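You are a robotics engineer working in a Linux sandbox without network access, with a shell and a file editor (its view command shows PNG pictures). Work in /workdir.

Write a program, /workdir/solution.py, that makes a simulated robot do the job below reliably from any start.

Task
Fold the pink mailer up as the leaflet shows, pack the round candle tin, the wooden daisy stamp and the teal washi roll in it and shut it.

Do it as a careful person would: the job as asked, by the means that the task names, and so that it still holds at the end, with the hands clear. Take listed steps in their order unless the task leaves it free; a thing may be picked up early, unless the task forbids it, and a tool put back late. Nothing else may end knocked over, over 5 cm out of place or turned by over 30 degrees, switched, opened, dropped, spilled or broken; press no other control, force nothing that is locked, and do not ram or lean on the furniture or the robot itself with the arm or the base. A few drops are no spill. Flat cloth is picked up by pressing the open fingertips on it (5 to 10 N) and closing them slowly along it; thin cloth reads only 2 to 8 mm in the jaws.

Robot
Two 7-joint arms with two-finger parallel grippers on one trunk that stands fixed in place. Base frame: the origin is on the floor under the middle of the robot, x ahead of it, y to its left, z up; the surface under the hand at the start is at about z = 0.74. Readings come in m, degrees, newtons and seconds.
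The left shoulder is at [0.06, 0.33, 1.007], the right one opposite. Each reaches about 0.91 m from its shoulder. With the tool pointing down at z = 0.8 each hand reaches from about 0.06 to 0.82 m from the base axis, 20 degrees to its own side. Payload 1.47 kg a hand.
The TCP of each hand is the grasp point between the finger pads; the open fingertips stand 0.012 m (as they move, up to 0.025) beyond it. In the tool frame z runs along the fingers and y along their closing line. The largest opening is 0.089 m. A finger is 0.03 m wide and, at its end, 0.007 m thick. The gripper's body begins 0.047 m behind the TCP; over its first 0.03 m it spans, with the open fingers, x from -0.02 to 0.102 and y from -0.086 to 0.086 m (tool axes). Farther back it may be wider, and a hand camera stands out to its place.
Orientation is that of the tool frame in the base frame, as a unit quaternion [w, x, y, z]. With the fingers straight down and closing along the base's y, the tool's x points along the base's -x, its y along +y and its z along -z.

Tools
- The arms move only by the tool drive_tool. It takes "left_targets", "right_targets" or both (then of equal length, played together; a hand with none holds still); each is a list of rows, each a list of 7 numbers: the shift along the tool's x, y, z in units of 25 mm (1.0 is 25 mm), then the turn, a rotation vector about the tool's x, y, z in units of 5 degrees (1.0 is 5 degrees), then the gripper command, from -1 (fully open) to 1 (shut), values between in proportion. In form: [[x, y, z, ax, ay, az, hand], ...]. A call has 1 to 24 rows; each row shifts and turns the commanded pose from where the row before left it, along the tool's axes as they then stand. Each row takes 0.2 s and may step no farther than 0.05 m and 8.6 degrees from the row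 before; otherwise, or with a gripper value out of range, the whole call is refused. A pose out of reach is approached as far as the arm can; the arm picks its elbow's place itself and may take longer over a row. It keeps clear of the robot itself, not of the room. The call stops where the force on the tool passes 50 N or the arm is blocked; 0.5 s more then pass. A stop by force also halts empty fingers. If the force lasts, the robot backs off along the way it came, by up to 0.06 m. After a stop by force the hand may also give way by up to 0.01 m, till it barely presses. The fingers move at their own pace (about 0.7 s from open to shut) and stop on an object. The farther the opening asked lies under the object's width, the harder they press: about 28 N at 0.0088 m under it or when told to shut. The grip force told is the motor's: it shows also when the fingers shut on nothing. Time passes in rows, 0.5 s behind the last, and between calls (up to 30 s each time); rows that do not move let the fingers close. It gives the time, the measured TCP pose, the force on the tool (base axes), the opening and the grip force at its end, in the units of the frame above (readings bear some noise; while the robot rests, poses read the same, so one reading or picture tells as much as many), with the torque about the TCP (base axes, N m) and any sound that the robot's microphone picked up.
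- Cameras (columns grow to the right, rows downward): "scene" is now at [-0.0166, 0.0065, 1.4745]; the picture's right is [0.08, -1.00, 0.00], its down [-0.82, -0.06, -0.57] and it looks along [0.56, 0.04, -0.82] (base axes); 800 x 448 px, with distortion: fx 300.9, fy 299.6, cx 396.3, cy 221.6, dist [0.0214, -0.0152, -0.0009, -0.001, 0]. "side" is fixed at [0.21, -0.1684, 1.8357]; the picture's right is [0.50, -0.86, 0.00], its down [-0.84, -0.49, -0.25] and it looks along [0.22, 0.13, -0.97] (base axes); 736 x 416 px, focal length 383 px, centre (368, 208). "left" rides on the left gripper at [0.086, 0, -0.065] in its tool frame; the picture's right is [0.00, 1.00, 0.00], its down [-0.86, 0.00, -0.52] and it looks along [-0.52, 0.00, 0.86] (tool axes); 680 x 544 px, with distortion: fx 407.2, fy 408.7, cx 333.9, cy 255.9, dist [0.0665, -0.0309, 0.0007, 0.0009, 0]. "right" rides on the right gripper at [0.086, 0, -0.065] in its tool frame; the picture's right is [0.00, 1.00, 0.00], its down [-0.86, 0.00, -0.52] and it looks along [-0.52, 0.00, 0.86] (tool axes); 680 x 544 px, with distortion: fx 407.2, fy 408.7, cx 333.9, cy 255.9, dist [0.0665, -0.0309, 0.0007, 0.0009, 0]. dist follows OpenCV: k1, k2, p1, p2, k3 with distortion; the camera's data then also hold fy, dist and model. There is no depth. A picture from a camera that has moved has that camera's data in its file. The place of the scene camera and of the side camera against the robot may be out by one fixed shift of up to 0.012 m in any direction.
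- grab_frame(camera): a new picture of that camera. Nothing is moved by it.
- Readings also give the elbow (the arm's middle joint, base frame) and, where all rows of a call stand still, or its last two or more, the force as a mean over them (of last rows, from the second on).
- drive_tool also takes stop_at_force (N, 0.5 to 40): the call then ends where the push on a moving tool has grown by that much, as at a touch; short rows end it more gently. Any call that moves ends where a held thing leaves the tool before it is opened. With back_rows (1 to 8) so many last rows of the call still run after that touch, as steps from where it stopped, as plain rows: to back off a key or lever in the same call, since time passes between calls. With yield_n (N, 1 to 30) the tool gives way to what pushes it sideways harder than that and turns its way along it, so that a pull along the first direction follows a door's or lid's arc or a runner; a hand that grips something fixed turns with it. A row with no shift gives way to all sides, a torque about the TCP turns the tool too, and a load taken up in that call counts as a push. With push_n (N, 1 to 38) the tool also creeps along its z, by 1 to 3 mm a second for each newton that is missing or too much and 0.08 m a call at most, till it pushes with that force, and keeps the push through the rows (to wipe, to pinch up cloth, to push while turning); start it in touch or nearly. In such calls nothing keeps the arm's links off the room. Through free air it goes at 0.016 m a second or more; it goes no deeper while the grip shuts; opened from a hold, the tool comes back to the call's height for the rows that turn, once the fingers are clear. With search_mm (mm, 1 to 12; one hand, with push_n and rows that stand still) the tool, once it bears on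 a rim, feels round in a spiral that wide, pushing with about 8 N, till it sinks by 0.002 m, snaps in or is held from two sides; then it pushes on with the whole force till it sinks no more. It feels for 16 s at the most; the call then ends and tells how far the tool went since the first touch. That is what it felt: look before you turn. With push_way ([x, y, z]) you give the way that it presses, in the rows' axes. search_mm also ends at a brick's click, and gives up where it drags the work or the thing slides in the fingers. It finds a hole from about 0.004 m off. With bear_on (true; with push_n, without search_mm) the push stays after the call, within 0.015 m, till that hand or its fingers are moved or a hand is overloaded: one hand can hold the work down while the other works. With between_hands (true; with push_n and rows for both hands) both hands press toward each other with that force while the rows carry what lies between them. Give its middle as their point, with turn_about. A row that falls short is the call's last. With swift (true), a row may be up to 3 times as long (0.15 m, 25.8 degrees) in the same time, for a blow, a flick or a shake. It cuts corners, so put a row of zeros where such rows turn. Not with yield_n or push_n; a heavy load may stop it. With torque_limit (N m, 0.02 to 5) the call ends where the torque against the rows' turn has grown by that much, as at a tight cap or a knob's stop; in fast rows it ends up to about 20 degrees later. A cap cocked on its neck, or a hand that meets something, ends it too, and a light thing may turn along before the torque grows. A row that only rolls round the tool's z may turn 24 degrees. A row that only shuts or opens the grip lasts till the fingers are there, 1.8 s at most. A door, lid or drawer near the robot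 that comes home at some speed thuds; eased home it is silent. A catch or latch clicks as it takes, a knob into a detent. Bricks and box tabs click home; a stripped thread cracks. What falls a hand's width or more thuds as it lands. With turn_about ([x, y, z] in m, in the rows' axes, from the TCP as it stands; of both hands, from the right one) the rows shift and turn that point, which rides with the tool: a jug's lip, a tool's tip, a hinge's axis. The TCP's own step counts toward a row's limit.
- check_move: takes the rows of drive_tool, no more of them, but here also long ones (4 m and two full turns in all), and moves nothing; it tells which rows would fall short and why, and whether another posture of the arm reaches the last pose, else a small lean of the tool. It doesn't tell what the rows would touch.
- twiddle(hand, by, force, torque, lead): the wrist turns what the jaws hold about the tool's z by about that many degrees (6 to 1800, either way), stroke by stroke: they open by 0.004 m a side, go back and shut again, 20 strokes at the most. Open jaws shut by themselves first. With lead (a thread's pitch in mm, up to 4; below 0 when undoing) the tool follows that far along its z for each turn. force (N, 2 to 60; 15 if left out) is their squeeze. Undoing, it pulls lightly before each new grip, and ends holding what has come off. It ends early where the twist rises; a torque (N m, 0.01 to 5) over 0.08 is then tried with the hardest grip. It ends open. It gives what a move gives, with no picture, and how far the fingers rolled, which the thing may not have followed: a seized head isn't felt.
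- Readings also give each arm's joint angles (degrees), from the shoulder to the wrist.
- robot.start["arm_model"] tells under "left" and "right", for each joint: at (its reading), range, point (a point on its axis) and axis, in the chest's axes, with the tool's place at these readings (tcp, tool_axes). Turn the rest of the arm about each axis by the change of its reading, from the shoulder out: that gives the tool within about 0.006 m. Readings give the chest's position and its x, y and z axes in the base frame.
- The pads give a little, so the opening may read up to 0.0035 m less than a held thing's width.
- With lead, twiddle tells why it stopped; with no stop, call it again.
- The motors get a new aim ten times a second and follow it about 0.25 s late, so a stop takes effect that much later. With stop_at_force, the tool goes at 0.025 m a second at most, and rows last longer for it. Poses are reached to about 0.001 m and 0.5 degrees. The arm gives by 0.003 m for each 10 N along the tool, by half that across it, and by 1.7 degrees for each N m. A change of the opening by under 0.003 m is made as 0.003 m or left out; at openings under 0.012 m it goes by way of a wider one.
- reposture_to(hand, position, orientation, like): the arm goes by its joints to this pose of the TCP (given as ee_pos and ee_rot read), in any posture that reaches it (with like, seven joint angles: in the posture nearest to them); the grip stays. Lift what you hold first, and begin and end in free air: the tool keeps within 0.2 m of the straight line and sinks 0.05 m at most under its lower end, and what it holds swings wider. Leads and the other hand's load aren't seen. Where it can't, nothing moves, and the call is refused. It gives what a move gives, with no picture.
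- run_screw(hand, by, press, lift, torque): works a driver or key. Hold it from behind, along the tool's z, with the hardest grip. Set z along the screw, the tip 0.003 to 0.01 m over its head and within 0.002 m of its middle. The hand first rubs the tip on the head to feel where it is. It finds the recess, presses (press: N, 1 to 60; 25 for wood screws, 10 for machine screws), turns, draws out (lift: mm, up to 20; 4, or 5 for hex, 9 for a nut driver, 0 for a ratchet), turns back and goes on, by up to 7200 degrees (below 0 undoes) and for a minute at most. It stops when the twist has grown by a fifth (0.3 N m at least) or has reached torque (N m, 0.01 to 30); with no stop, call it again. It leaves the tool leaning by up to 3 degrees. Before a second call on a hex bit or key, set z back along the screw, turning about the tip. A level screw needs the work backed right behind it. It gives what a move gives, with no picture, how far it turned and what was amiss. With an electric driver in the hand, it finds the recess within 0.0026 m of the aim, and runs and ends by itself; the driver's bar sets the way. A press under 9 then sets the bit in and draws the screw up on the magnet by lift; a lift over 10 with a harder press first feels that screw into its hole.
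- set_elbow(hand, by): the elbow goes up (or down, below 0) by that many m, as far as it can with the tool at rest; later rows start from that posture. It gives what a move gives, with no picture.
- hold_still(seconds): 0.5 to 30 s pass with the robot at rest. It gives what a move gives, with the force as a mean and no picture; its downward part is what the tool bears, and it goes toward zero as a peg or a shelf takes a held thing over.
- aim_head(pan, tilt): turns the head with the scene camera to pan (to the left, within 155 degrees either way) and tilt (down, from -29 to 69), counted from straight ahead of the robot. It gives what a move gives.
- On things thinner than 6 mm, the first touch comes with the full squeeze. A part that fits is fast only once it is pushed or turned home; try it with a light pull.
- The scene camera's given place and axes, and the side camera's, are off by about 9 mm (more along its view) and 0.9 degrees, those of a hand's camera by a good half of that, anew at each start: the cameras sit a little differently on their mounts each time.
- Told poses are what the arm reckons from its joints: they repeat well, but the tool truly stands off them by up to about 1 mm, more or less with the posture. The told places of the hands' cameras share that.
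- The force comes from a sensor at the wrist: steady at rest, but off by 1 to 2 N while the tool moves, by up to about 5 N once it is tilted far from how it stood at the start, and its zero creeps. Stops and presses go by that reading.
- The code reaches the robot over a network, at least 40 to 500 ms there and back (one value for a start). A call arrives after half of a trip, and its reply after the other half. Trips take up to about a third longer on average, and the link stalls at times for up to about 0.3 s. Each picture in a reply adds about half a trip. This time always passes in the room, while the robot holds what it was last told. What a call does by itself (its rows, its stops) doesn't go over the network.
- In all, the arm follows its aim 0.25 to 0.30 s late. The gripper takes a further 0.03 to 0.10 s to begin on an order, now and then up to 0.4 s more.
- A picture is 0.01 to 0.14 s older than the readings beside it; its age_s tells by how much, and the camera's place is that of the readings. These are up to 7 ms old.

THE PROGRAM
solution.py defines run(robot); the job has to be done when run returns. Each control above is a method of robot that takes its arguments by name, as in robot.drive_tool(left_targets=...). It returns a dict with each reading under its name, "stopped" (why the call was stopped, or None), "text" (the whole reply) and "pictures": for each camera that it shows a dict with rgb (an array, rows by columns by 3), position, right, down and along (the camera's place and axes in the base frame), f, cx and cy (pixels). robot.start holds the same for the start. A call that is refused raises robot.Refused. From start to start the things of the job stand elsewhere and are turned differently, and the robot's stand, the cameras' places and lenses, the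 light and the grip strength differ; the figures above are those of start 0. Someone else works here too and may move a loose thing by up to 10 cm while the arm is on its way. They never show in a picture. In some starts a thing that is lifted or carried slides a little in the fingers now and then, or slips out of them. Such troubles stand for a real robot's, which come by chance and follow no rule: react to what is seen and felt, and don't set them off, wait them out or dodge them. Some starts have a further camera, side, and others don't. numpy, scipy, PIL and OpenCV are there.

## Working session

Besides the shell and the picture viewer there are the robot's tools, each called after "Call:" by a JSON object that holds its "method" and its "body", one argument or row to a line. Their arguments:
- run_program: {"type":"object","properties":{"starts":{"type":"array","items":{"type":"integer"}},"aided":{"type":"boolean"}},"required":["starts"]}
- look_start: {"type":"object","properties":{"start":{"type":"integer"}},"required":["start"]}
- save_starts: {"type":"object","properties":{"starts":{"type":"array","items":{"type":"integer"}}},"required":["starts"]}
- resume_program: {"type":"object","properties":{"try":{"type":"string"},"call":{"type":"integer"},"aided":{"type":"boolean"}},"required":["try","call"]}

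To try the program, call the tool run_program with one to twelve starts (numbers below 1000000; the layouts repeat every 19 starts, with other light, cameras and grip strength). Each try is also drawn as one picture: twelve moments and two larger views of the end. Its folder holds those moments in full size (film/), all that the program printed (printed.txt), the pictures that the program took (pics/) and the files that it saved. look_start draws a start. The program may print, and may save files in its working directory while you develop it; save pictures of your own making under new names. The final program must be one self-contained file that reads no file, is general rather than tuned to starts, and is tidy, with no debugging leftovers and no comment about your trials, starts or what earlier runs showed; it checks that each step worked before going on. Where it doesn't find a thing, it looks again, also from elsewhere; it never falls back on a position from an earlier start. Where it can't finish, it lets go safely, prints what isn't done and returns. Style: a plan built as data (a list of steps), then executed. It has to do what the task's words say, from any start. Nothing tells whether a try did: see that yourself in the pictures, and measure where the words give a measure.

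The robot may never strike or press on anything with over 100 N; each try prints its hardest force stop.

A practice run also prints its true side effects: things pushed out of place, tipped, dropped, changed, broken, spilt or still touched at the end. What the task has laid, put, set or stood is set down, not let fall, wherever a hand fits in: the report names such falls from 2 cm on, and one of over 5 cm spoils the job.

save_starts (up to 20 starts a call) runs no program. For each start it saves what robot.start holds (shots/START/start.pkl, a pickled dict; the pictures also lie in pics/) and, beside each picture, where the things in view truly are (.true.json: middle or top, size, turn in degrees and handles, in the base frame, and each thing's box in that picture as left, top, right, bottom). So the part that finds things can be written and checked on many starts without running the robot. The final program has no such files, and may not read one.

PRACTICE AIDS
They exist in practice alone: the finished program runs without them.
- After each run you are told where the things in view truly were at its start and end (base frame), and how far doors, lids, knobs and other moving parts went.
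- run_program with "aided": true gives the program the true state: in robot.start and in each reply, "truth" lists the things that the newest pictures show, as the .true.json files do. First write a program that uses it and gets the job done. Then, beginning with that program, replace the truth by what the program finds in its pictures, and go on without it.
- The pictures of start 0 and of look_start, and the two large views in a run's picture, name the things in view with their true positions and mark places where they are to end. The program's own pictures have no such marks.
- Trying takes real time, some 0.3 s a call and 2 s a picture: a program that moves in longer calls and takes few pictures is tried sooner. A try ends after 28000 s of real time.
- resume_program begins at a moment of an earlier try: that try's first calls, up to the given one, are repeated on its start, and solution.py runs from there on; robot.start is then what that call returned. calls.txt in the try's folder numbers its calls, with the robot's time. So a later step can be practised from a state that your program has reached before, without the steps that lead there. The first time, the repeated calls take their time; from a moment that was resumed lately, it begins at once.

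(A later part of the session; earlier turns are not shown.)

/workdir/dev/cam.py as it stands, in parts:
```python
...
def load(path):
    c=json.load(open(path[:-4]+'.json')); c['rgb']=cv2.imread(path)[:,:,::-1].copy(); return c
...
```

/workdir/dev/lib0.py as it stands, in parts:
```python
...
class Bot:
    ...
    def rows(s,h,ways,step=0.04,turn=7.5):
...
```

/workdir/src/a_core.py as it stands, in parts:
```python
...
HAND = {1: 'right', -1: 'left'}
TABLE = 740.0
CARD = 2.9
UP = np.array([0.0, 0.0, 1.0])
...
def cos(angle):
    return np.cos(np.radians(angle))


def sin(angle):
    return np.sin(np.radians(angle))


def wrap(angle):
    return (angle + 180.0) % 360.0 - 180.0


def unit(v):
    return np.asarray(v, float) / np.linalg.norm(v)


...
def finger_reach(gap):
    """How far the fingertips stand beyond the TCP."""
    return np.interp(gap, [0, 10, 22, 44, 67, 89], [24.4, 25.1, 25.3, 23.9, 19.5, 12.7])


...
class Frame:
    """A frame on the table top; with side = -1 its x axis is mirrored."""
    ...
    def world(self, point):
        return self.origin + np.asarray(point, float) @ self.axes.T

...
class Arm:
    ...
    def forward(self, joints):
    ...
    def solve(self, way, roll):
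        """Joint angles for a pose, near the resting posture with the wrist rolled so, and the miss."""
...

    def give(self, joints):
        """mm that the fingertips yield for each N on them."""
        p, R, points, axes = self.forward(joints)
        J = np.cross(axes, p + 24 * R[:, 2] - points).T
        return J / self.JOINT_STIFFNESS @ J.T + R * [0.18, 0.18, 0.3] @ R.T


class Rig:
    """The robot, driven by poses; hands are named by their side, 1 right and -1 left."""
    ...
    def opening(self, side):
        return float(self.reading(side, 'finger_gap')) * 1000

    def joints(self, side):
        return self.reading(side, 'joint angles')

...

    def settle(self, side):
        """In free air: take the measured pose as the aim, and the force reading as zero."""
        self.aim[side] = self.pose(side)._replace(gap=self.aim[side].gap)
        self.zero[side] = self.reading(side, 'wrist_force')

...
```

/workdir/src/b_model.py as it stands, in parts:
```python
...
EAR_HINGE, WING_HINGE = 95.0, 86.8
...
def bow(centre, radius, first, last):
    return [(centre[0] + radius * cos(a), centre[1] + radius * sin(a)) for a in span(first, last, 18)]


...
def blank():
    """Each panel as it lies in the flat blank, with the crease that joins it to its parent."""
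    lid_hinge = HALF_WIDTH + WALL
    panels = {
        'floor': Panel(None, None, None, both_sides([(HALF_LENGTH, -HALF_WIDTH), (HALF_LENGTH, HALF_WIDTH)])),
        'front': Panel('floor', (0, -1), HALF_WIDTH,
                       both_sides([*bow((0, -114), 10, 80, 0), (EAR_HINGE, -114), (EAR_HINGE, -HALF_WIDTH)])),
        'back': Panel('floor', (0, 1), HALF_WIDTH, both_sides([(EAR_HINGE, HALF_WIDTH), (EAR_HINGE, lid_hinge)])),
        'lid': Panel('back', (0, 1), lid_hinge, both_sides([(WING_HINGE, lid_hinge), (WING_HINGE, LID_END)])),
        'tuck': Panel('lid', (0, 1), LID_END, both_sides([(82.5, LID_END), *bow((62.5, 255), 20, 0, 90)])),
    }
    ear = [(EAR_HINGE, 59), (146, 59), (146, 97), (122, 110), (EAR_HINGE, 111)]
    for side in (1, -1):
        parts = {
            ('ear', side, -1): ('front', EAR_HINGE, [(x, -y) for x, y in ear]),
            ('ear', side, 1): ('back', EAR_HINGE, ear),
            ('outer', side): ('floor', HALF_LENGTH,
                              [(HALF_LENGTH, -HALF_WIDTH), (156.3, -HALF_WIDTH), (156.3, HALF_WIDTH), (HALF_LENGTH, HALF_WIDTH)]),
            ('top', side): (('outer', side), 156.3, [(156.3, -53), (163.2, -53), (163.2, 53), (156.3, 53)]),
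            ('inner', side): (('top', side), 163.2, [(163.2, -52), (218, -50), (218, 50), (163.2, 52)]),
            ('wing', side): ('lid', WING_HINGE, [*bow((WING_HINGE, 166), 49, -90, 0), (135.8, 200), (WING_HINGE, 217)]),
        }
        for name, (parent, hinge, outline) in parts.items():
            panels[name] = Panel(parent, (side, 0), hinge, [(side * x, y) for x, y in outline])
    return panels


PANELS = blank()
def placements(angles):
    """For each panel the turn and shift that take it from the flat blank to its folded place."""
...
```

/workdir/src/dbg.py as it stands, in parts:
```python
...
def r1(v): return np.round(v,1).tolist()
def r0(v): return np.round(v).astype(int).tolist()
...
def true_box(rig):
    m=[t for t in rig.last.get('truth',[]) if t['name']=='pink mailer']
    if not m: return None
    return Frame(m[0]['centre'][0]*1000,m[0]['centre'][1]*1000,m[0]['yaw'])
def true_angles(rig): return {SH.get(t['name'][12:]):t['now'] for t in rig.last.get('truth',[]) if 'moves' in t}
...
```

View /workdir/v/a.png

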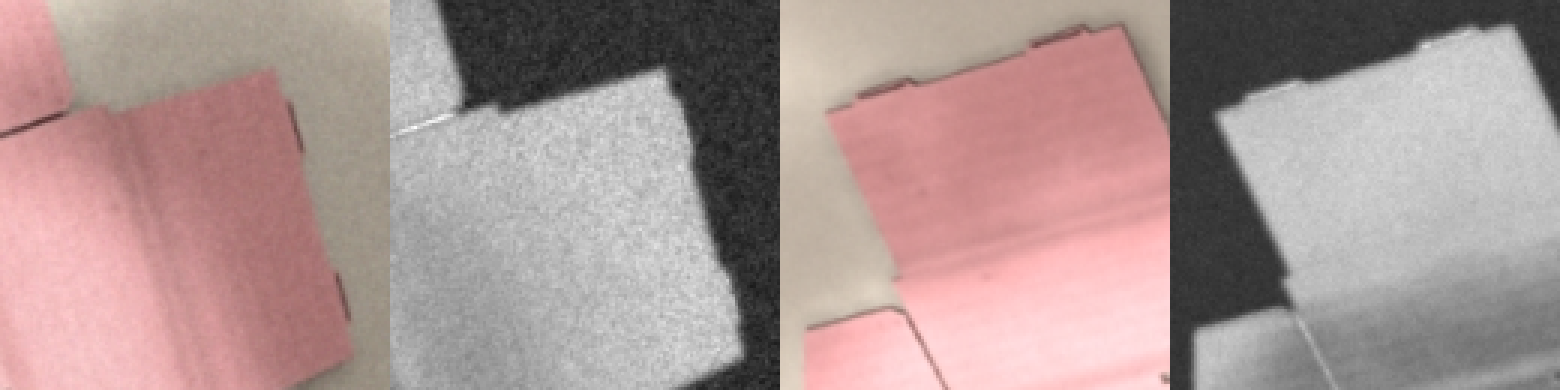

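```bash
cd /workdir; cat > src/b_sight.py <<'E'


# ---------------------------------------------------------------- seeing

class View:
    """One picture with its camera. 'mount' is how far that camera truly sits off its told place and axes."""

    def __init__(self, name, picture, mount, limbs):
        self.name, self.mount = name, mount
        u, _, v = np.linalg.svd(np.array([picture['right'], picture['down'], picture['along']]))
        self.told = np.array(picture['position']) * 1000, (u @ v).T
        self.focal = np.array([picture['f'], picture.get('fy', picture['f'])])
        self.centre = np.array([picture['cx'], picture['cy']])
        self.dist = picture.get('dist', [0.0] * 5)
        self.rgb = np.asarray(picture['rgb'], np.float32)
        logs = np.log(cv2.GaussianBlur(self.rgb, (0, 0), 0.9) + 8)
        red, blue = logs[..., 0] - logs[..., 1], logs[..., 2] - logs[..., 1]
        grey = (abs(red - 0.04) < 0.1) & (abs(blue + 0.06) < 0.1) & (self.rgb[..., 1] > 70)
        self.red = red - (np.median(red[grey]) if grey.any() else 0.04)
        self.blue = blue - (np.median(blue[grey]) if grey.any() else -0.06)
        self.light = logs[..., 1]
        self.pink = self.red + self.blue
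        self.hidden = self.cover(limbs)
        self.card = (self.red > 0.12) & (self.blue > -0.05) & (self.pink > 0.15) & (self.rgb[..., 0] > 45)

    def camera(self, mount=None):
        mount = self.mount if mount is None else mount
        place, axes = self.told
        return place + axes @ mount[:3], axes @ Rotation.from_rotvec(np.radians(mount[3:])).as_matrix()

    def project(self, points, mount=None):
        place, axes = self.camera(mount)
        seen = (points - place) @ axes
        flat = np.clip(seen[..., :2] / np.maximum(seen[..., 2:], 1.0), -3, 3)
        x, y = flat[..., 0], flat[..., 1]
        k1, k2, p1, p2, k3 = self.dist
        r2 = np.minimum(x * x + y * y, 2.5)
        swell = 1 + r2 * (k1 + r2 * (k2 + r2 * k3))
        bent = np.stack([x * swell + 2 * p1 * x * y + p2 * (r2 + 2 * x * x),
                         y * swell + p1 * (r2 + 2 * y * y) + 2 * p2 * x * y], -1)
        return self.centre + self.focal * bent

    def cover(self, limbs):
        """Where the robot's own parts, given as balls, stand in the picture."""
        hidden = np.zeros(self.light.shape, np.uint8)
        place, axes = self.camera()
        depth = (limbs[:, :3] - place) @ axes[:, 2]
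        range_ = np.linalg.norm(limbs[:, :3] - place, axis=1)
        for spot, radius, ahead, away in zip(self.project(limbs[:, :3]), limbs[:, 3], depth, range_):
            if ahead > max(radius, 0.5 * away):
                size = self.focal[0] * radius / ahead * (away / ahead) ** 0.7
                cv2.circle(hidden, (int(spot[0]), int(spot[1])), int(size + 4), 1, -1)
        hidden[[0, 1, -2, -1]] = hidden[:, [0, 1, -2, -1]] = 1
        return hidden > 0

    def outline(self, faces):
        """The picture's mask of these polygons."""
        mask = np.zeros(self.light.shape, np.uint8)
        for face in faces:
            cv2.fillPoly(mask, [np.round(self.project(face) * 8).astype(np.int32)], 1, shift=3)
        return mask

    def evidence(self):
        """1 where card is seen, -1 where something else is, 0 where the robot is in the way."""
        return np.where(self.card, 1, np.where(self.hidden, 0, -1)).astype(np.float32)


def sample(image, spots, beyond=0.0):
    spots = np.asarray(spots, np.float32)
    grid = spots.reshape(len(spots), -1, 2)
    values = cv2.remap(np.asarray(image, np.float32), grid, None, cv2.INTER_LINEAR, borderValue=beyond)
    return values.reshape(spots.shape[:-1] + image.shape[2:])


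def grid_about(middle, reach, cell, height=0.0):
    """Points of a square patch of the table; rows run along the base's x, columns along its y."""
    steps = np.arange(-reach, reach + cell / 2, cell)
    x, y = np.meshgrid(middle[0] + steps, middle[1] + steps, indexing='ij')
    return np.stack([x, y, np.full_like(x, TABLE + height)], -1)


def rim_samples(spacing=7.0):
    """Spots along the outline of every panel, at half the card's thickness, with the outline's direction."""
    owners, spots, ways = [], [], []
    for number, panel in enumerate(PANELS.values()):
        corners = np.c_[panel.outline, np.full(len(panel.outline), CARD / 2)]
        for a, b in zip(corners, np.roll(corners, -1, 0)):
            count = int(np.linalg.norm(b - a) / spacing)
            owners += [number] * count
            spots += [a + (b - a) * (i + 0.5) / count for i in range(count)]
            ways += [unit(b - a)] * count
    return np.array(owners), np.array(spots), np.array(ways)


RIM_OWNER, RIM_SPOT, RIM_WAY = rim_samples()


def faces_of(box, angles):
    """Both faces of every panel, in the base frame."""
    return [box.world(np.c_[PANELS[name].outline, np.full(len(PANELS[name].outline), z)] @ R.T + t)
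            for name, (R, t) in placements(angles).items() for z in (0, CARD)]


def rim_of(box, angles):
    """The rim samples in the base frame: place, direction, and the step from there to a face of the card."""
    turns, shifts = (np.array(part)[RIM_OWNER] for part in zip(*placements(angles).values()))
    spots = box.world(np.einsum('nij,nj->ni', turns, RIM_SPOT) + shifts)
    return spots, np.einsum('nij,nj->ni', turns, RIM_WAY) @ box.axes.T, turns[:, :, 2] @ box.axes.T * CARD / 2


def rough_place(view, box, angles, yaws, reach):
    """The place within reach of box, at one of these yaws, whose outline covers the pink best."""
    cell, extent = 5.0, 300.0
    evidence = sample(view.evidence(), view.project(grid_about(box.origin, reach + extent, cell)))
    eye = view.camera()[0]
    best = -np.inf, box
    for yaw in yaws:
        shadow = np.zeros((int(2 * extent / cell) + 1,) * 2, np.float32)
        for face in faces_of(Frame(box.x, box.y, yaw), angles):
            cast = eye + (face - eye) * (eye[2] - TABLE) / (eye[2] - face[:, 2:])
            cells = (cast[:, 1::-1] - box.origin[1::-1] + extent) / cell
            cv2.fillPoly(shadow, [np.round(cells * 8).astype(np.int32)], 1, shift=3)
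        _, score, _, (column, row) = cv2.minMaxLoc(cv2.matchTemplate(evidence, shadow, cv2.TM_CCORR))
        if score > best[0]:
            best = score, Frame(box.x - reach + cell * row, box.y - reach + cell * column, wrap(yaw))
    return best[1]


Match = namedtuple('Match', 'view index face normal target tried')


def match_outline(view, box, angles, leeway):
    """Pair the rim samples on the outline of the model with the end of the pink, within leeway mm."""
    spots, ways, halves = rim_of(box, angles)
    mask = view.outline(faces_of(box, angles))
    middle = view.project(spots)
    along = view.project(spots + ways) - middle
    length = np.linalg.norm(along, axis=1, keepdims=True)
    scale = view.focal[0] / np.linalg.norm(box.origin - view.camera()[0])
    normal = np.c_[along[:, 1], -along[:, 0]] / np.maximum(length, 1e-6)
    index = np.tile(np.arange(len(spots)), 2)
    normal = np.vstack([normal, -normal])
    face = np.sign(((view.project(spots + halves) - middle)[index] * normal).sum(1))[:, None]
    rim = view.project(spots[index] + face * halves[index])
    outside = sample(mask, rim[:, None] + normal[:, None] * np.array([2.0, 4.0])[:, None]).max(1) < 0.3
    keep = outside & (sample(view.hidden, rim, 1.0) == 0) & (length[index, 0] > 0.25 * scale)
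    index, face, normal, rim = index[keep], face[keep], normal[keep], rim[keep]
    if not len(index):
        return Match(view, index, face, normal, rim, 0)
    reach = max(leeway * scale, 2.5)
    steps = np.arange(-np.ceil(reach) - 2, np.ceil(reach) + 3)
    line = rim[:, None] + normal[:, None] * steps[:, None]
    pink, card = sample(view.pink, line), sample(view.card, line)
    blocked = sample(view.hidden, line, 1.0) > 0
    drop = (pink[:, :-2] - pink[:, 2:]) * (card[:, :-2] > 0.4) * ~blocked[:, 2:]
    drop *= np.roll(card, -1, 1)[:, 2:] < 0.6
    best = (drop * np.exp(-0.5 * (steps[1:-1] / reach) ** 2))[:, 1:-1].argmax(1) + 1
    slope = pink[:, :-2] - pink[:, 2:]
    before, peak, after = (slope[np.arange(len(best)), best + k] for k in (-1, 0, 1))
    offset = steps[best + 1] + np.clip(0.5 * (before - after) / np.minimum(before - 2 * peak + after, -1e-4), -1, 1)
    found = drop[np.arange(len(best)), best] > 0.06
    target = rim + normal * offset[:, None]
    return Match(view, index[found], face[found], normal[found], target[found], len(index))


Fit = namedtuple('Fit', 'box angles mounts doubt agreement')


def fit_mailer(views, box, angles, slack, leeways=(12, 8, 5, 3, 2), cameras=()):
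    """Fit the model's outline to the views. slack names the creases that may vary, and by how much;
    the mounts of the named cameras are fitted as well."""
    creases = list(slack)
    mounts = {view.name: view.mount for view in views}
    guess = np.r_[box.x, box.y, box.yaw, [angles.get(name, 0.0) for name in creases], *(mounts[c] for c in cameras)]
    spread = np.r_[30, 30, 15, [slack[name] for name in creases], [8, 8, 8, 0.8, 0.8, 0.8] * len(cameras)]

    def unpack(values):
        fitted = dict(zip(cameras, values[3 + len(creases):].reshape(-1, 6)))
        return Frame(*values[:3]), {**angles, **dict(zip(creases, values[3:]))}, {**mounts, **fitted}

    def misses(values, matches):
        frame, folds, mount = unpack(values)
        spots, _, halves = rim_of(frame, folds)
        return np.concatenate([((m.view.project(spots[m.index] + m.face * halves[m.index], mount[m.view.name])
                                 - m.target) * m.normal).sum(1) for m in matches])

    values = guess.copy()
    for leeway in leeways:
        frame, folds, mount = unpack(values)
        for view in views:
            view.mount = mount[view.name]
        matches = [match_outline(view, frame, folds, leeway) for view in views]
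        miss = misses(values, matches)
        J = np.array([(misses(values + 0.05 * e, matches) - miss) / 0.05 for e in np.eye(len(values))]).T
        step = np.zeros(len(values))
        for width in np.geomspace(leeway, max(0.2 * leeway, 0.7), 6):
            weight = 0.1 / (1 + ((miss + J @ step) / width) ** 2)
            H = J.T * weight @ J + np.diag(spread ** -2.0)
            step = -np.linalg.solve(H, J.T @ (weight * miss) + (values - guess) / spread ** 2)
        values += step
    doubt = dict(zip(['x', 'y', 'yaw'] + creases, np.sqrt(np.diag(np.linalg.inv(H)))))
    agreement = np.sum(abs(miss + J @ step) < 1.5) / max(sum(m.tried for m in matches), 60)
    return Fit(*unpack(values), doubt, agreement)
E
python - <<'E'
s=open('/workdir/src/a_core.py').read()
s=s.replace('''    def give(self, joints):
        """mm that''','''    def limbs(self, joints, gap):
        """Balls that fill the hand and the arm: rows of x, y, z and radius."""
        p, R, points, axes = self.forward(joints)
        end, half = finger_reach(gap), gap / 2
        hand = [(-40, 0, -104, 22), (92, 0, -83, 22), (62, 0, -108, 12), (0, 0, -180, 44), (0, 0, -225, 50)]
        for way in (1, -1):
            hand += [(x, way * (half + 3 + back / 9), end - back, 5 + back / 9)
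                     for x in (-11, 0, 11) for back in (4, 12, 21, 31, 42)]
            hand += [(x, way * (half + 15), end - 52, 14) for x in (-6, 6)]
            hand += [(0, way * (38 + 0.39 * gap), -45 - 0.2 * gap, 18), (0, way * 24, -76, 32),
                     (0, way * 24, -105, 32), (0, way * 12, -140, 40)]
        hand = np.array(hand, float)
        arm = [(*(points[5] + way * 30 * axes[5]), 55) for way in (1, -1)]
        for first, last, radius in ((5, 3, 62), (3, 1, 75)):
            arm += [(*(points[first] + t * (points[last] - points[first])), radius) for t in np.linspace(0, 1, 9)]
        return np.vstack([np.c_[p + hand[:, :3] @ R.T, hand[:, 3]], arm])

    def give(self, joints):
        """mm that''')
s=s.replace('''    def settle(self, side):''','''    def limbs(self):
        return np.vstack([self.arm[side].limbs(self.joints(side), self.opening(side)) for side in HAND])

    def settle(self, side):''')
open('/workdir/src/a_core.py','w').write(s)
E
cat > dev/off.py <<'E'
import sys,glob,pickle,time,types
for f in ['dev/st10.py','src/a_core.py']+sorted(glob.glob('/workdir/src/b_*.py'))+['src/dbg.py']: exec(open(f if f[0]=='/' else '/workdir/'+f).read())
KEY={'F':'front','B':'back','lid':'lid','tuck':'tuck'}
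for s,c in ((1,'R'),(-1,'L')): KEY.update({f'e{c}F':('ear',s,-1),f'e{c}B':('ear',s,1),'o'+c:('outer',s),'t'+c:('top',s),'i'+c:('inner',s),'w'+c:('wing',s)})
YEK={v:k for k,v in KEY.items()}
def loadsnap(path,mounts=None):
    S=pickle.load(open(path,'rb')); rig=Rig(types.SimpleNamespace(start={**S['last'],**S['start'],'truth':S['truth']}))
    V=[]
    for c,p in S['pics']:
        p=dict(p); p['rgb']=cv2.imdecode(p['png'],1)[:,:,::-1]
        V.append(View(c,p,(mounts or {}).get(c,np.zeros(6)),rig.limbs()))
    return types.SimpleNamespace(label=S['label'],views=V,rig=rig,box=true_box(rig),angles={KEY[k]:v for k,v in true_angles(rig).items() if k},truth=S['truth'])
def draw(v,box,angles,leeway=3,z=1):
    im=v.rgb[:,:,::-1].astype(np.uint8).copy(); im[v.hidden]=im[v.hidden]*0.6+np.array([60,0,0])
    im=cv2.resize(im,None,fx=z,fy=z,interpolation=cv2.INTER_CUBIC)
    for f in faces_of(box,angles)[1::2]: cv2.polylines(im,[np.round(((v.project(f)+.5)*z-.5)*8).astype(np.int32)],True,(255,255,0),1,cv2.LINE_AA,3)
    if leeway:
        m=match_outline(v,box,angles,leeway)
        for t in m.target: cv2.circle(im,tuple(np.round((t+.5)*z-.5).astype(int).tolist()),1,(0,160,0),-1)
    return im
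def err(b,t): return r1([b.x-t.x,b.y-t.y,wrap(b.yaw-t.yaw)])
E
cat > dev/t1.py <<'E'
exec(open('/workdir/dev/off.py').read())
for n in (2,9,16):
    S=[loadsnap(f) for f in sorted(glob.glob(f'runs/069_start{n}/snap*.pkl'))]; T=S[0].box
    t=time.time(); sc=S[0].views[2]
    b=rough_place(sc,Frame(550,50,0),{},np.arange(0,360,5),300); print(n,'rough',err(b,T),round(time.time()-t,1))
    V=[sc]+[v for s in S[1:] for v in s.views]
    for v in V:
        f=fit_mailer([v],b,{},{},(25,15,8,4,2)); print('  ',v.name,err(f.box,T),round(f.agreement,2))
    t=time.time(); f=fit_mailer(V,f.box,{},{},(20,14,8,5,3,2,2),('left','right','scene'))
    print(' cal',err(f.box,T),round(f.agreement,2),{k:r1(m) for k,m in f.mounts.items()},r1(list(f.doubt.values())),round(time.time()-t,1))
    for v in V:
        g=fit_mailer([v],f.box,{},{},(4,2)); print('  ',v.name,err(g.box,T),round(g.agreement,2),end='')
    print()
    if n==9: cv2.imwrite('v/a.png',np.hstack([draw(V[1],f.box,{}),draw(V[6],f.box,{})]))
E
rm -f v/a.png; python dev/t1.py
```

```text
2 rough [22.0, 4.0, -3.0] 0.3
   scene [22.0, 3.7, -1.4] 0.87
   left [3.1, -6.2, -0.7] 0.42
   right [-0.4, -1.4, -0.5] 0.75
   left [5.7, 1.1, -0.5] 0.51
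   right [1.4, -2.0, -0.7] 0.59
   left [-1.6, 5.9, -0.3] 0.88
   right [-0.8, -3.7, -0.4] 0.53
 cal [0.0, -1.2, -0.7] 0.76 {'scene': [2.8, 6.6, -4.7, -0.5, -0.0, -0.4], 'left': [1.0, 5.9, 4.0, 0.1, -0.0, 0.3], 'right': [2.9, 0.2, -2.4, -0.2, -0.3, -0.2]} [0.6, 0.4, 0.3] 0.4
   scene [0.6, -0.9, -0.9] 0.95   left [-0.0, -0.9, -0.7] 0.81   right [-0.6, -3.0, -0.2] 0.76   left [0.1, -0.8, -0.8] 0.78   right [0.3, -1.2, -0.8] 0.65   left [0.2, -0.4, -0.6] 0.88   right [-0.7, -1.8, -0.5] 0.63
9 rough [-4.0, 13.0, -1.0] 0.3
   scene [-3.4, 13.8, 0.2] 0.97
   left [-5.5, 4.1, -0.0] 0.42
   right [-2.5, 4.4, -0.4] 0.79
   left [-5.8, -3.2, -0.2] 0.55
   right [5.7, 1.1, -0.2] 0.85
   left [1.2, -4.3, -0.2] 0.71
   right [0.8, -8.3, -0.1] 0.6
 cal [-1.0, -0.5, 0.1] 0.83 {'scene': [3.4, -0.9, 3.7, 0.1, 0.6, -0.1], 'left': [-3.1, -2.2, -5.2, 0.1, 0.1, -0.2], 'right': [2.4, 3.5, 0.1, -0.3, -0.1, -0.4]} [0.3, 0.3, 0.3] 0.4
   scene [-1.1, -0.5, 0.1] 0.96   left [-1.5, -0.2, 0.2] 0.83   right [-1.4, -1.3, 0.1] 0.83   left [-1.0, -0.1, 0.1] 0.79   right [-1.1, -0.9, 0.2] 0.85   left [-0.8, 0.3, -0.0] 0.85   right [-0.6, -0.9, 0.2] 0.83
16 rough [1.0, 12.0, 3.0] 0.3
   scene [2.8, 9.5, 1.4] 0.91
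   left [-1.2, -10.2, -0.1] 0.31
   right [5.7, 3.1, -0.2] 0.42
   left [4.7, -5.2, 0.2] 0.35
   right [4.2, -4.1, 0.5] 0.37
   left [4.1, 6.6, 0.2] 0.58
   right [-5.2, -6.9, 0.3] 0.76
 cal [-0.5, -0.6, 0.2] 0.86 {'scene': [-0.1, 0.8, 4.6, -0.3, 0.5, 0.6], 'left': [-3.0, 1.5, 6.3, -0.6, -0.1, -0.1], 'right': [-3.7, 3.4, 6.4, -0.2, -0.1, 0.2]} [0.6, 0.2, 0.3] 0.4
   scene [-0.7, -0.5, 0.4] 0.95   left [-0.4, -0.4, 0.2] 0.86   right [-1.1, -0.7, 0.1] 0.84   left [-0.3, -0.4, 0.2] 0.85   right [-0.8, -0.6, 0.2] 0.91   left [0.2, -0.4, 0.3] 0.81   right [-0.8, -0.8, 0.1] 0.88
```

```bash
cd /workdir; cat > dev/t2.py <<'E'
exec(open('/workdir/dev/off.py').read())
res=0.25; xs=np.arange(0,232,res); ys=np.arange(285,-125,-res); X,Y=np.meshgrid(xs,ys)
acc=np.zeros(X.shape); W=np.zeros(X.shape); lum=np.zeros(X.shape); W2=np.zeros(X.shape)
for n in (2,9,16):
    S=[loadsnap(f) for f in sorted(glob.glob(f'runs/069_start{n}/snap*.pkl'))]; T=S[0].box
    V=[S[0].views[2]]+[v for s in S[1:] for v in s.views]
    f=fit_mailer(V,T,{},{},(20,14,8,5,3,2,2),('left','right','scene'))
    for v in V[1:]:
        for sg in (1,-1):
            P=f.box.world(np.stack([sg*X,Y,np.full_like(X,1.45)],-1)); uv=v.project(P)
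            d=P-v.camera()[0]; w=(abs(d[...,2])/np.linalg.norm(d,axis=2))**8*(sample(v.hidden,uv,1.0)==0)
            acc+=w*np.clip(sample(v.pink,uv)/0.35,-.2,1.2); W+=w
            l=sample(v.light,uv); lum+=w*(l-cv2.GaussianBlur(l,(0,0),20))
A=acc/W; np.savez('dev/avg.npz',A=A,L=lum/W)
im=np.repeat(np.clip(60+150*A+250*lum/W,0,255).astype(np.uint8)[...,None],3,2)
for p in PANELS.values():
    o=np.array(p.outline); cv2.polylines(im,[np.round(np.c_[o[:,0]/res,(285-o[:,1])/res]*8).astype(np.int32)],True,(0,0,255),1,cv2.LINE_AA,3)
for y in range(-120,285,20): cv2.putText(im,str(y),(890,int((285-y)/res)+4),0,.4,(0,255,0),1); cv2.line(im,(875,int((285-y)/res)),(887,int((285-y)/res)),(0,255,0))
cv2.imwrite('v/a.png',cv2.rotate(im,cv2.ROTATE_90_CLOCKWISE))
c=max(cv2.findContours((cv2.GaussianBlur(A,(0,0),1.5)>0.5).astype(np.uint8),cv2.RETR_EXTERNAL,cv2.CHAIN_APPROX_NONE)[0],key=len)
c=cv2.approxPolyDP(c,1.8,True)[:,0]; print([(float(x*res),float(285-y*res)) for x,y in c])
E
rm -f v/a.png; python dev/t2.py
```

```text
[(0.0, 275.0), (0.0, -103.25), (3.0, -103.5), (5.75, -104.75), (9.0, -108.25), (11.25, -113.25), (15.5, -114.25), (92.25, -114.0), (99.25, -111.5), (121.5, -110.0), (142.25, -98.75), (146.0, -95.75), (146.5, -94.0), (146.75, -68.25), (146.25, -64.0), (144.0, -59.75), (145.25, -58.25), (154.25, -57.5), (155.5, -57.0), (158.0, -54.0), (159.5, -53.5), (216.0, -50.5), (217.5, -49.5), (218.25, -42.0), (220.75, -36.25), (220.75, -22.25), (218.0, -15.75), (218.25, 16.75), (220.5, 20.75), (221.0, 24.5), (221.0, 37.5), (219.0, 41.75), (218.75, 48.25), (218.0, 49.75), (215.75, 50.75), (159.75, 53.5), (158.25, 54.0), (154.75, 57.5), (145.25, 58.25), (144.25, 60.25), (146.75, 65.0), (147.0, 77.5), (146.75, 94.5), (145.75, 96.5), (122.5, 109.75), (98.0, 112.0), (96.25, 112.75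), (92.5, 116.5), (93.75, 117.75), (105.0, 123.5), (114.75, 132.25), (126.75, 148.0), (133.5, 159.25), (135.5, 163.75), (136.0, 196.25), (135.25, 199.25), (132.75, 201.25), (93.0, 215.0), (88.25, 217.75), (87.0, 223.25), (83.75, 225.0), (82.25, 227.25), (82.25, 254.75), (80.75, 261.25), (76.5, 268.0), (68.75, 273.5), (60.75, 275.25)]
```

View /workdir/v/a.png

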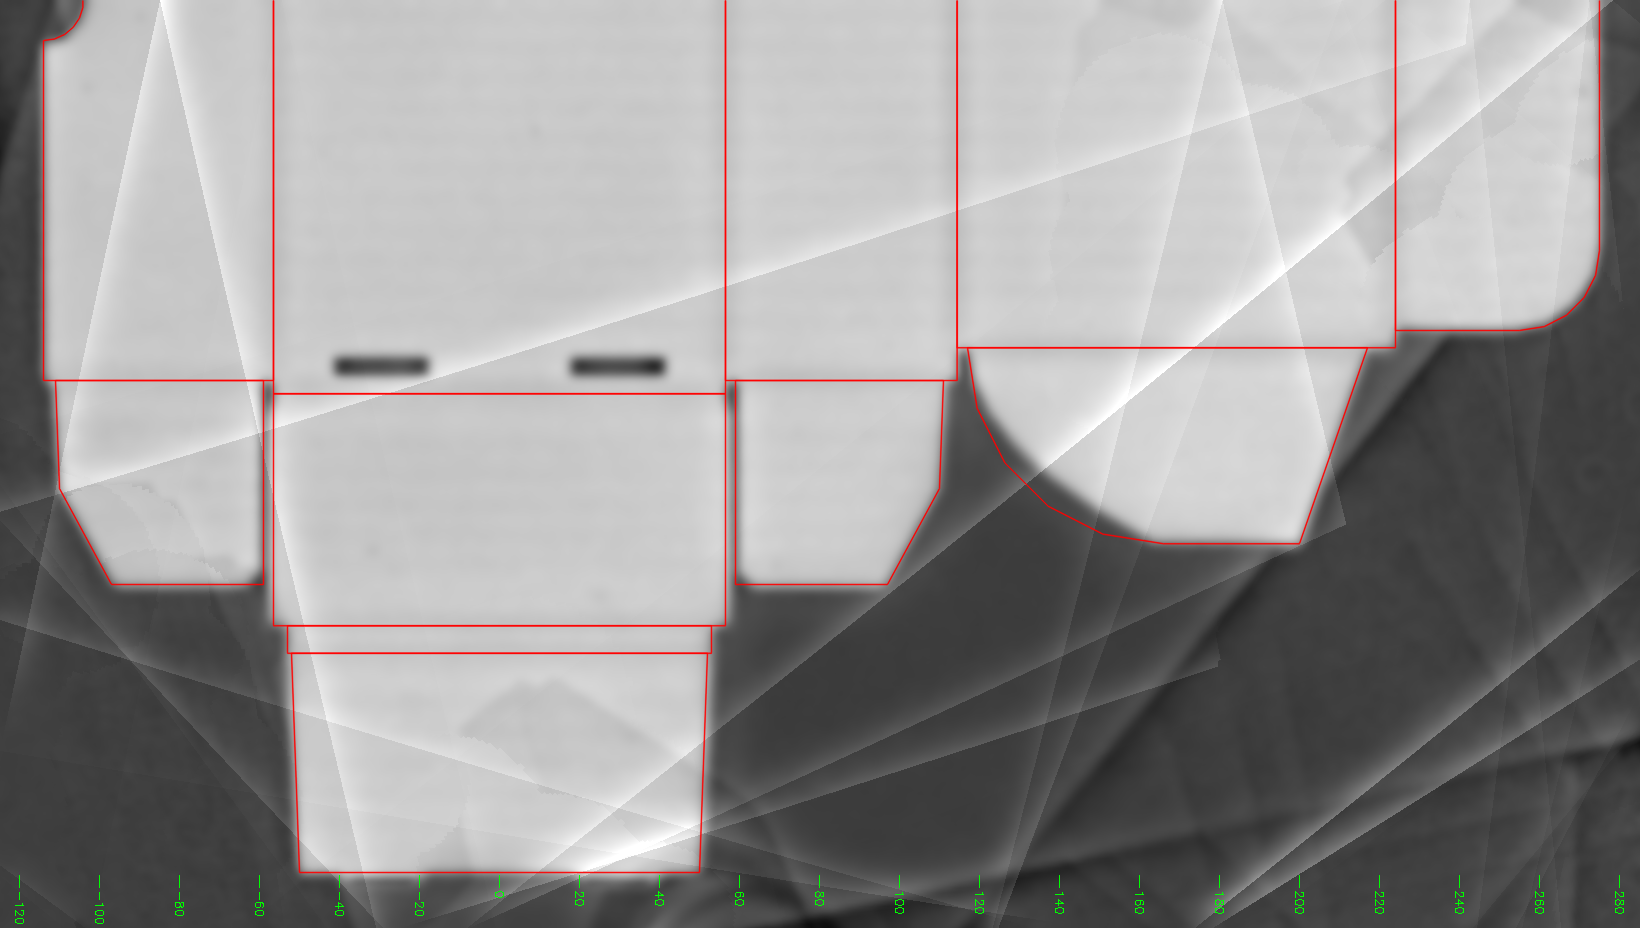

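```bash
cd /workdir; python - <<'E'
s=open('/workdir/src/b_model.py').read()
s=s.replace("""            ('inner', side): (('top', side), 163.2, [(163.2, -52), (218, -50), (218, 50), (163.2, 52)]),
            ('wing', side): ('lid', WING_HINGE, [*bow((WING_HINGE, 166), 49, -90, 0), (135.8, 200), (WING_HINGE, 217)]),
""","""            ('inner', side): (('top', side), 163.2, [(x, -y) for x, y in inner] + inner[::-1]),
            ('wing', side): ('lid', WING_HINGE, wing),
""")
s=s.replace("""    ear = [(EAR_HINGE, 59), (146, 59), (146, 97), (122, 110), (EAR_HINGE, 111)]
""","""    ear = [(EAR_HINGE, 59), (143, 59), (146, 63), (146, 96), (122, 109.5), (EAR_HINGE, 111.5)]
    inner = [(163.2, 52.8), (217.5, 50), (217.5, 41), (220.7, 38), (220.7, 21), (217.5, 18)]
    wing = [(WING_HINGE, 116.5), (94, 118.3), (105, 124), (114.5, 132.5), (126.5, 148.5), (135.5, 164),
            (135.5, 200), (WING_HINGE, 217)]
""")
open('/workdir/src/b_model.py','w').write(s)
E
cat > dev/t3.py <<'E'
exec(open('/workdir/dev/off.py').read())
import collections
D=collections.defaultdict(list); names=list(PANELS)
for n in (2,9,16):
    S=[loadsnap(f) for f in sorted(glob.glob(f'runs/069_start{n}/snap*.pkl'))]; T=S[0].box
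    V=[S[0].views[2]]+[v for s in S[1:] for v in s.views]
    f=fit_mailer(V,T,{},{},(20,14,8,5,3,2,2),('left','right','scene')); print(err(f.box,T),round(f.agreement,2),{k:r1(m) for k,m in f.mounts.items()})
    sp,_,h=rim_of(f.box,{})
    for v in V[1:]:
        m=match_outline(v,f.box,{},3); r=((m.target-v.project(sp[m.index]+m.face*h[m.index]))*m.normal).sum(1)
        print(f'  {v.name} {len(r)}/{m.tried} med {np.median(r):.2f} mad {np.median(abs(r)):.2f}',end='')
        for i,e in zip(m.index,r):
            nm=names[RIM_OWNER[i]]; nm=nm if isinstance(nm,str) else nm[0]+(str(nm[2]) if len(nm)>2 else '')
            w=RIM_WAY[i]; D[(nm,int(round(np.degrees(np.arctan2(abs(w[1]),abs(w[0]))))))].append(e*np.linalg.norm(sp[i]-v.camera()[0])/v.focal[0])
    print()
print(' '.join(f'{k}:{np.median(d):.1f}' for k,d in sorted(D.items()) if len(d)>8))
E
python dev/t3.py
```

```text
[-0.1, -1.2, -0.6] 0.86 {'scene': [3.0, 6.4, -5.6, -0.5, -0.0, -0.5], 'left': [1.1, 5.6, 3.9, 0.1, 0.0, 0.2], 'right': [3.3, -0.3, -2.4, -0.2, -0.3, -0.3]}
  left 152/152 med 0.17 mad 0.57  right 93/101 med 0.51 mad 0.52  left 130/130 med 0.23 mad 0.82  right 143/147 med 0.24 mad 0.54  left 99/99 med -0.02 mad 0.61  right 144/162 med 0.18 mad 0.55
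[-1.0, -0.5, 0.2] 0.94 {'scene': [3.2, -0.8, 3.8, 0.1, 0.6, -0.1], 'left': [-3.3, -1.9, -5.1, 0.2, 0.1, -0.3], 'right': [2.3, 3.8, 0.1, -0.3, -0.0, -0.4]}
  left 151/158 med -0.02 mad 0.43  right 114/115 med 0.46 mad 0.62  left 164/168 med 0.13 mad 0.46  right 171/173 med 0.08 mad 0.35  left 143/145 med -0.07 mad 0.50  right 175/180 med 0.31 mad 0.47
[-0.4, -0.5, 0.2] 0.98 {'scene': [-0.2, 1.0, 4.5, -0.3, 0.5, 0.7], 'left': [-2.4, 1.6, 6.5, -0.6, -0.2, -0.0], 'right': [-3.6, 3.4, 6.6, -0.2, -0.1, 0.2]}
  left 168/170 med 0.21 mad 0.35  right 126/126 med 0.15 mad 0.43  left 160/160 med -0.03 mad 0.35  right 151/152 med 0.11 mad 0.28  left 139/139 med 0.11 mad 0.59  right 171/171 med 0.09 mad 0.36
('ear-1', 4):0.3 ('ear-1', 29):0.1 ('ear-1', 90):0.5 ('ear1', 4):0.3 ('ear1', 29):0.3 ('ear1', 90):0.6 ('front', 0):-0.1 ('inner', 3):0.5 ('inner', 90):0.0 ('lid', 90):0.9 ('outer', 0):1.0 ('tuck', 0):-0.3 ('tuck', 90):-0.4 ('wing', 19):-0.5 ('wing', 27):0.5 ('wing', 42):0.4 ('wing', 53):0.3 ('wing', 60):0.2 ('wing', 90):-0.3
```

```bash
cd /workdir; sed -i 's/\[(HALF_LENGTH, -HALF_WIDTH), (156.3, -HALF_WIDTH), (156.3, HALF_WIDTH), (HALF_LENGTH, HALF_WIDTH)\]/[(HALF_LENGTH, -57.3), (156.3, -57.3), (156.3, 57.3), (HALF_LENGTH, 57.3)]/' src/b_model.py
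cat >> dev/off.py <<'E'
def loadstart(n):
    S=pickle.load(open(f'/workdir/shots/{n}/start.pkl','rb')); rig=Rig(types.SimpleNamespace(start=S)); T={}
    import json
    for c in S['pictures']:
        for t in json.load(open(f'/workdir/shots/{n}/pics/000_{c}.true.json'))['things']: T[(t['name'],tuple(t.get('centre',[0])))]=t
    rig.last['truth']=list(T.values())
    return types.SimpleNamespace(views=[View(c,p,np.zeros(6),rig.limbs()) for c,p in S['pictures'].items()],rig=rig,box=true_box(rig),angles={},truth=list(T.values()))
E
cat >> src/dbg.py <<'E'
def true_items(truth):
    out={}
    for t in truth:
        k={'round candle tin':'tin','wooden daisy stamp':'stamp','washi roll':'roll'}.get(t['name'])
        if k=='roll' and t['centre'][1]>0.245: k='yellow'
        if k: out[k]=np.r_[np.array(t['centre'])*1000,t['yaw'],t['tilt']]
    return out
E
cat > dev/t4.py <<'E'
exec(open('/workdir/dev/off.py').read())
H={'tin':22,'stamp':18,'roll':16,'yellow':16}; rows={k:[] for k in H}
for n in range(19):
    S=loadstart(n)
    for k,p in true_items(S.truth).items():
        for v in S.views:
            if v.name=='side' or (v.name=='scene' and n%4): continue
            g=grid_about(p,50,1.0,H[k]); uv=v.project(g)
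            if sample(v.hidden,uv[30:70,30:70],1.0).mean()>0.05: continue
            rows[k].append((v.name=='scene',sample(v.rgb,uv)[::-1,::-1,::-1].astype(np.uint8)))
L=[]
for k in ('tin','stamp','roll'):
    r=[i for s,i in rows[k] if not s][:10]; r+=[i for s,i in rows[k] if s]; r=(r+[r[0]*0]*14)[:14]; L.append(np.hstack(r))
cv2.imwrite('v/a.png',np.vstack(L))
E
rm -f v/a.png; python dev/t4.py
```

```text
(no output)
```

View /workdir/v/a.png

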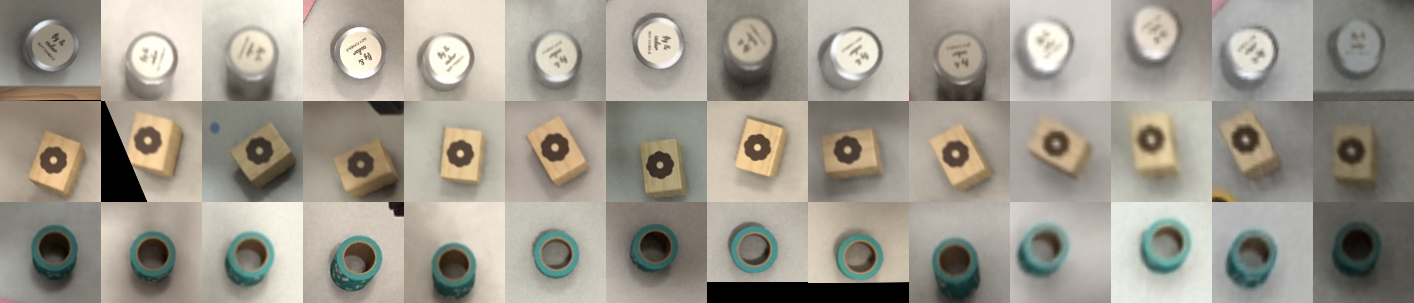

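```bash
cd /workdir; cat > src/b_things.py <<'E'


# ---------------------------------------------------------------- the things to pack and the table

Kind = namedtuple('Kind', 'title length width height rings face tint latitude')
Thing = namedtuple('Thing', 'p yaw score')

# Seen from above: radii of the circles on the top, a band of it, that band's red and blue, and their latitude.
KINDS = {
    'tin': Kind('round candle tin', 53, 53, 22, (21, 26.5), (8, 19), (0.01, -0.03), 0.08),
    'roll': Kind('teal washi roll', 46, 46, 16, (16, 23), (17.5, 21.5), (-0.65, 0.08), 0.30),
    'stamp': Kind('wooden daisy stamp', 52, 38, 18, (12.5,), (15, 18), (0.14, -0.22), 0.10),
}


def edge_field(view, points, cell):
    """For a grid of points the direction of the edges there, as a complex number of twice that angle."""
    spots = view.project(points)
    field, strength = 0, 0
    for channel, weight in ((view.light, 1.0), (view.red, 1.5), (view.blue, 1.5)):
        down, across = np.gradient(sample(channel, spots), cell)
        field = field + (weight * (down + 1j * across)) ** 2
        strength = strength + weight ** 2 * (down ** 2 + across ** 2)
    pixel = np.linalg.norm(points.mean((0, 1)) - view.camera()[0]) / view.focal[0]
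    return field / (strength + (0.03 / max(pixel, 1.0)) ** 2) * (sample(view.hidden, spots, 1.0) == 0)


def find_thing(view, kind, middle, reach, base=0.0):
    """The likeliest place of a thing within reach of middle, standing at the height base."""
    cell = 1.0 if reach <= 150 else 2.0
    points = grid_about(middle, reach + 32, cell, base + kind.height)
    field = edge_field(view, points, cell)
    offsets = grid_about((0, 0), 30, cell)[..., :2] @ [1, 1j]
    radius = np.abs(offsets)

    def mean_of(image, weights, factor=1.0):
        kernel = np.float32(weights * factor / weights.sum())
        return cv2.filter2D(np.float32(image), -1, kernel)

    rings = sum(np.exp(-0.5 * ((radius - r) / max(1.0, 0.7 * cell)) ** 2) for r in kind.rings)
    twice = 2 * np.angle(offsets)
    score = mean_of(field.real, rings, np.cos(twice)) + mean_of(field.imag, rings, np.sin(twice))
    spots = view.project(points)
    off = np.hypot(sample(view.red, spots) - kind.tint[0], sample(view.blue, spots) - kind.tint[1])
    band = (radius >= kind.face[0]) & (radius <= kind.face[1])
    score = np.maximum(score, 0) * mean_of(1 / (1 + (off / kind.latitude / 1.5) ** 4), band)
    score[np.linalg.norm(points[..., :2] - middle[:2], axis=2) > reach] = 0
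    row, column = np.unravel_index(score.argmax(), score.shape)
    yaw = 0.0
    if kind.length != kind.width:
        yaws = np.arange(0.0, 180.0)
        ends = np.linspace(-0.4, 0.4, 15)
        fits = 0
        for normal, half, length in ((1, kind.length / 2, kind.width), (1j, kind.width / 2, kind.length)):
            for way in (1, -1):
                turned = normal * np.exp(1j * np.radians(yaws))[:, None]
                edge = turned * (way * half + 1j * ends * length) / cell
                at = np.stack([column + edge.imag, row + edge.real], -1)
                fits = fits + ((sample(field.real, at) + 1j * sample(field.imag, at)) / turned ** 2).real.mean(1)
        yaw = float(yaws[fits.argmax()])
    return Thing(points[row, column] - kind.height * UP, yaw, float(score[row, column]))
E
cat > dev/t5.py <<'E'
exec(open('/workdir/dev/off.py').read())
R={}
for n in range(19):
    S=loadstart(n)
    for k,p in true_items(S.truth).items():
        if k=='yellow': continue
        for v in S.views:
            if v.name=='side': continue
            g=grid_about(p,25,5.0,KINDS[k].height); uv=v.project(g); vis=sample(v.hidden,uv,1.0).mean()<0.1
            sc=v.name=='scene'
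            t=find_thing(v,KINDS[k],np.array([550,0,0.]) if sc else p,600 if sc else 150); d=np.linalg.norm(t.p[:2]-p[:2]); ok=d<30
            R.setdefault((k,sc,vis,ok),[]).append(f'{n}:{t.score:.2f}'+(f'({wrap(2*(t.yaw-p[3]))/2:.0f})' if k=='stamp' and ok else '' if ok else str(r0(t.p[:2])) if sc else ''))
for k in sorted(R): print(k,' '.join(R[k]) if k[2] or k[1] else max(x.split(':')[1] for x in R[k]))
E
time python dev/t5.py
```

```text
('roll', False, np.False_, np.False_) 0.04
('roll', False, np.False_, np.True_) 0.48
('roll', False, np.True_, np.True_) 1:0.83 2:0.86 3:0.77 4:0.85 5:0.74 6:0.93 7:0.89 8:0.89 9:0.92 10:0.70 11:0.88 12:0.81 14:0.83 15:0.78 16:0.87 17:0.83 18:0.75
('roll', True, np.False_, np.False_) 4:0.11[448, -176]
('roll', True, np.False_, np.True_) 5:0.28 15:0.30
('roll', True, np.True_, np.False_) 3:0.43[620, -356]
('roll', True, np.True_, np.True_) 0:0.50 1:0.49 2:0.47 6:0.58 7:0.55 8:0.56 9:0.52 10:0.36 11:0.57 12:0.50 13:0.39 14:0.48 16:0.55 17:0.47 18:0.43
('stamp', False, np.False_, np.False_) 0.25
('stamp', False, np.True_, np.True_) 1:0.86(0) 3:0.81(0) 4:0.89(1) 5:0.86(1) 6:0.87(0) 7:0.81(0) 8:0.85(0) 9:0.83(0) 10:0.85(0) 12:0.89(0) 13:0.87(-1) 14:0.82(1) 15:0.83(0) 16:0.84(0) 17:0.79(0) 18:0.85(0)
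('stamp', True, np.False_, np.False_) 4:0.37[272, -120] 18:0.36[334, -282]
('stamp', True, np.False_, np.True_) 2:0.40(-12) 5:0.85(-1) 13:0.53(4)
('stamp', True, np.True_, np.False_) 1:0.91[580, 398]
('stamp', True, np.True_, np.True_) 0:0.91(0) 3:0.91(2) 6:0.93(-1) 7:0.94(0) 8:0.92(0) 9:0.86(0) 10:0.92(0) 11:0.95(1) 12:0.94(0) 14:0.93(0) 15:0.88(-1) 16:0.91(1) 17:0.96(1)
('tin', False, np.False_, np.False_) 0.39
('tin', False, np.False_, np.True_) 0.29
('tin', False, np.True_, np.True_) 1:0.59 2:0.66 3:0.67 4:0.63 5:0.53 6:0.64 7:0.65 8:0.60 10:0.72 11:0.56 14:0.62 15:0.63 16:0.61 17:0.58 18:0.71
('tin', True, np.False_, np.False_) 8:0.38[386, -188] 18:0.38[108, -268]
('tin', True, np.False_, np.True_) 2:0.36 10:0.38 15:0.55
('tin', True, np.True_, np.False_) 3:0.41[770, -244]
('tin', True, np.True_, np.True_) 0:0.70 1:0.64 4:0.67 5:0.73 6:0.72 7:0.66 9:0.70 11:0.59 12:0.71 13:0.47 14:0.72 16:0.59 17:0.56
real	0m14.279s
user	0m14.456s
sys	0m0.649s
```

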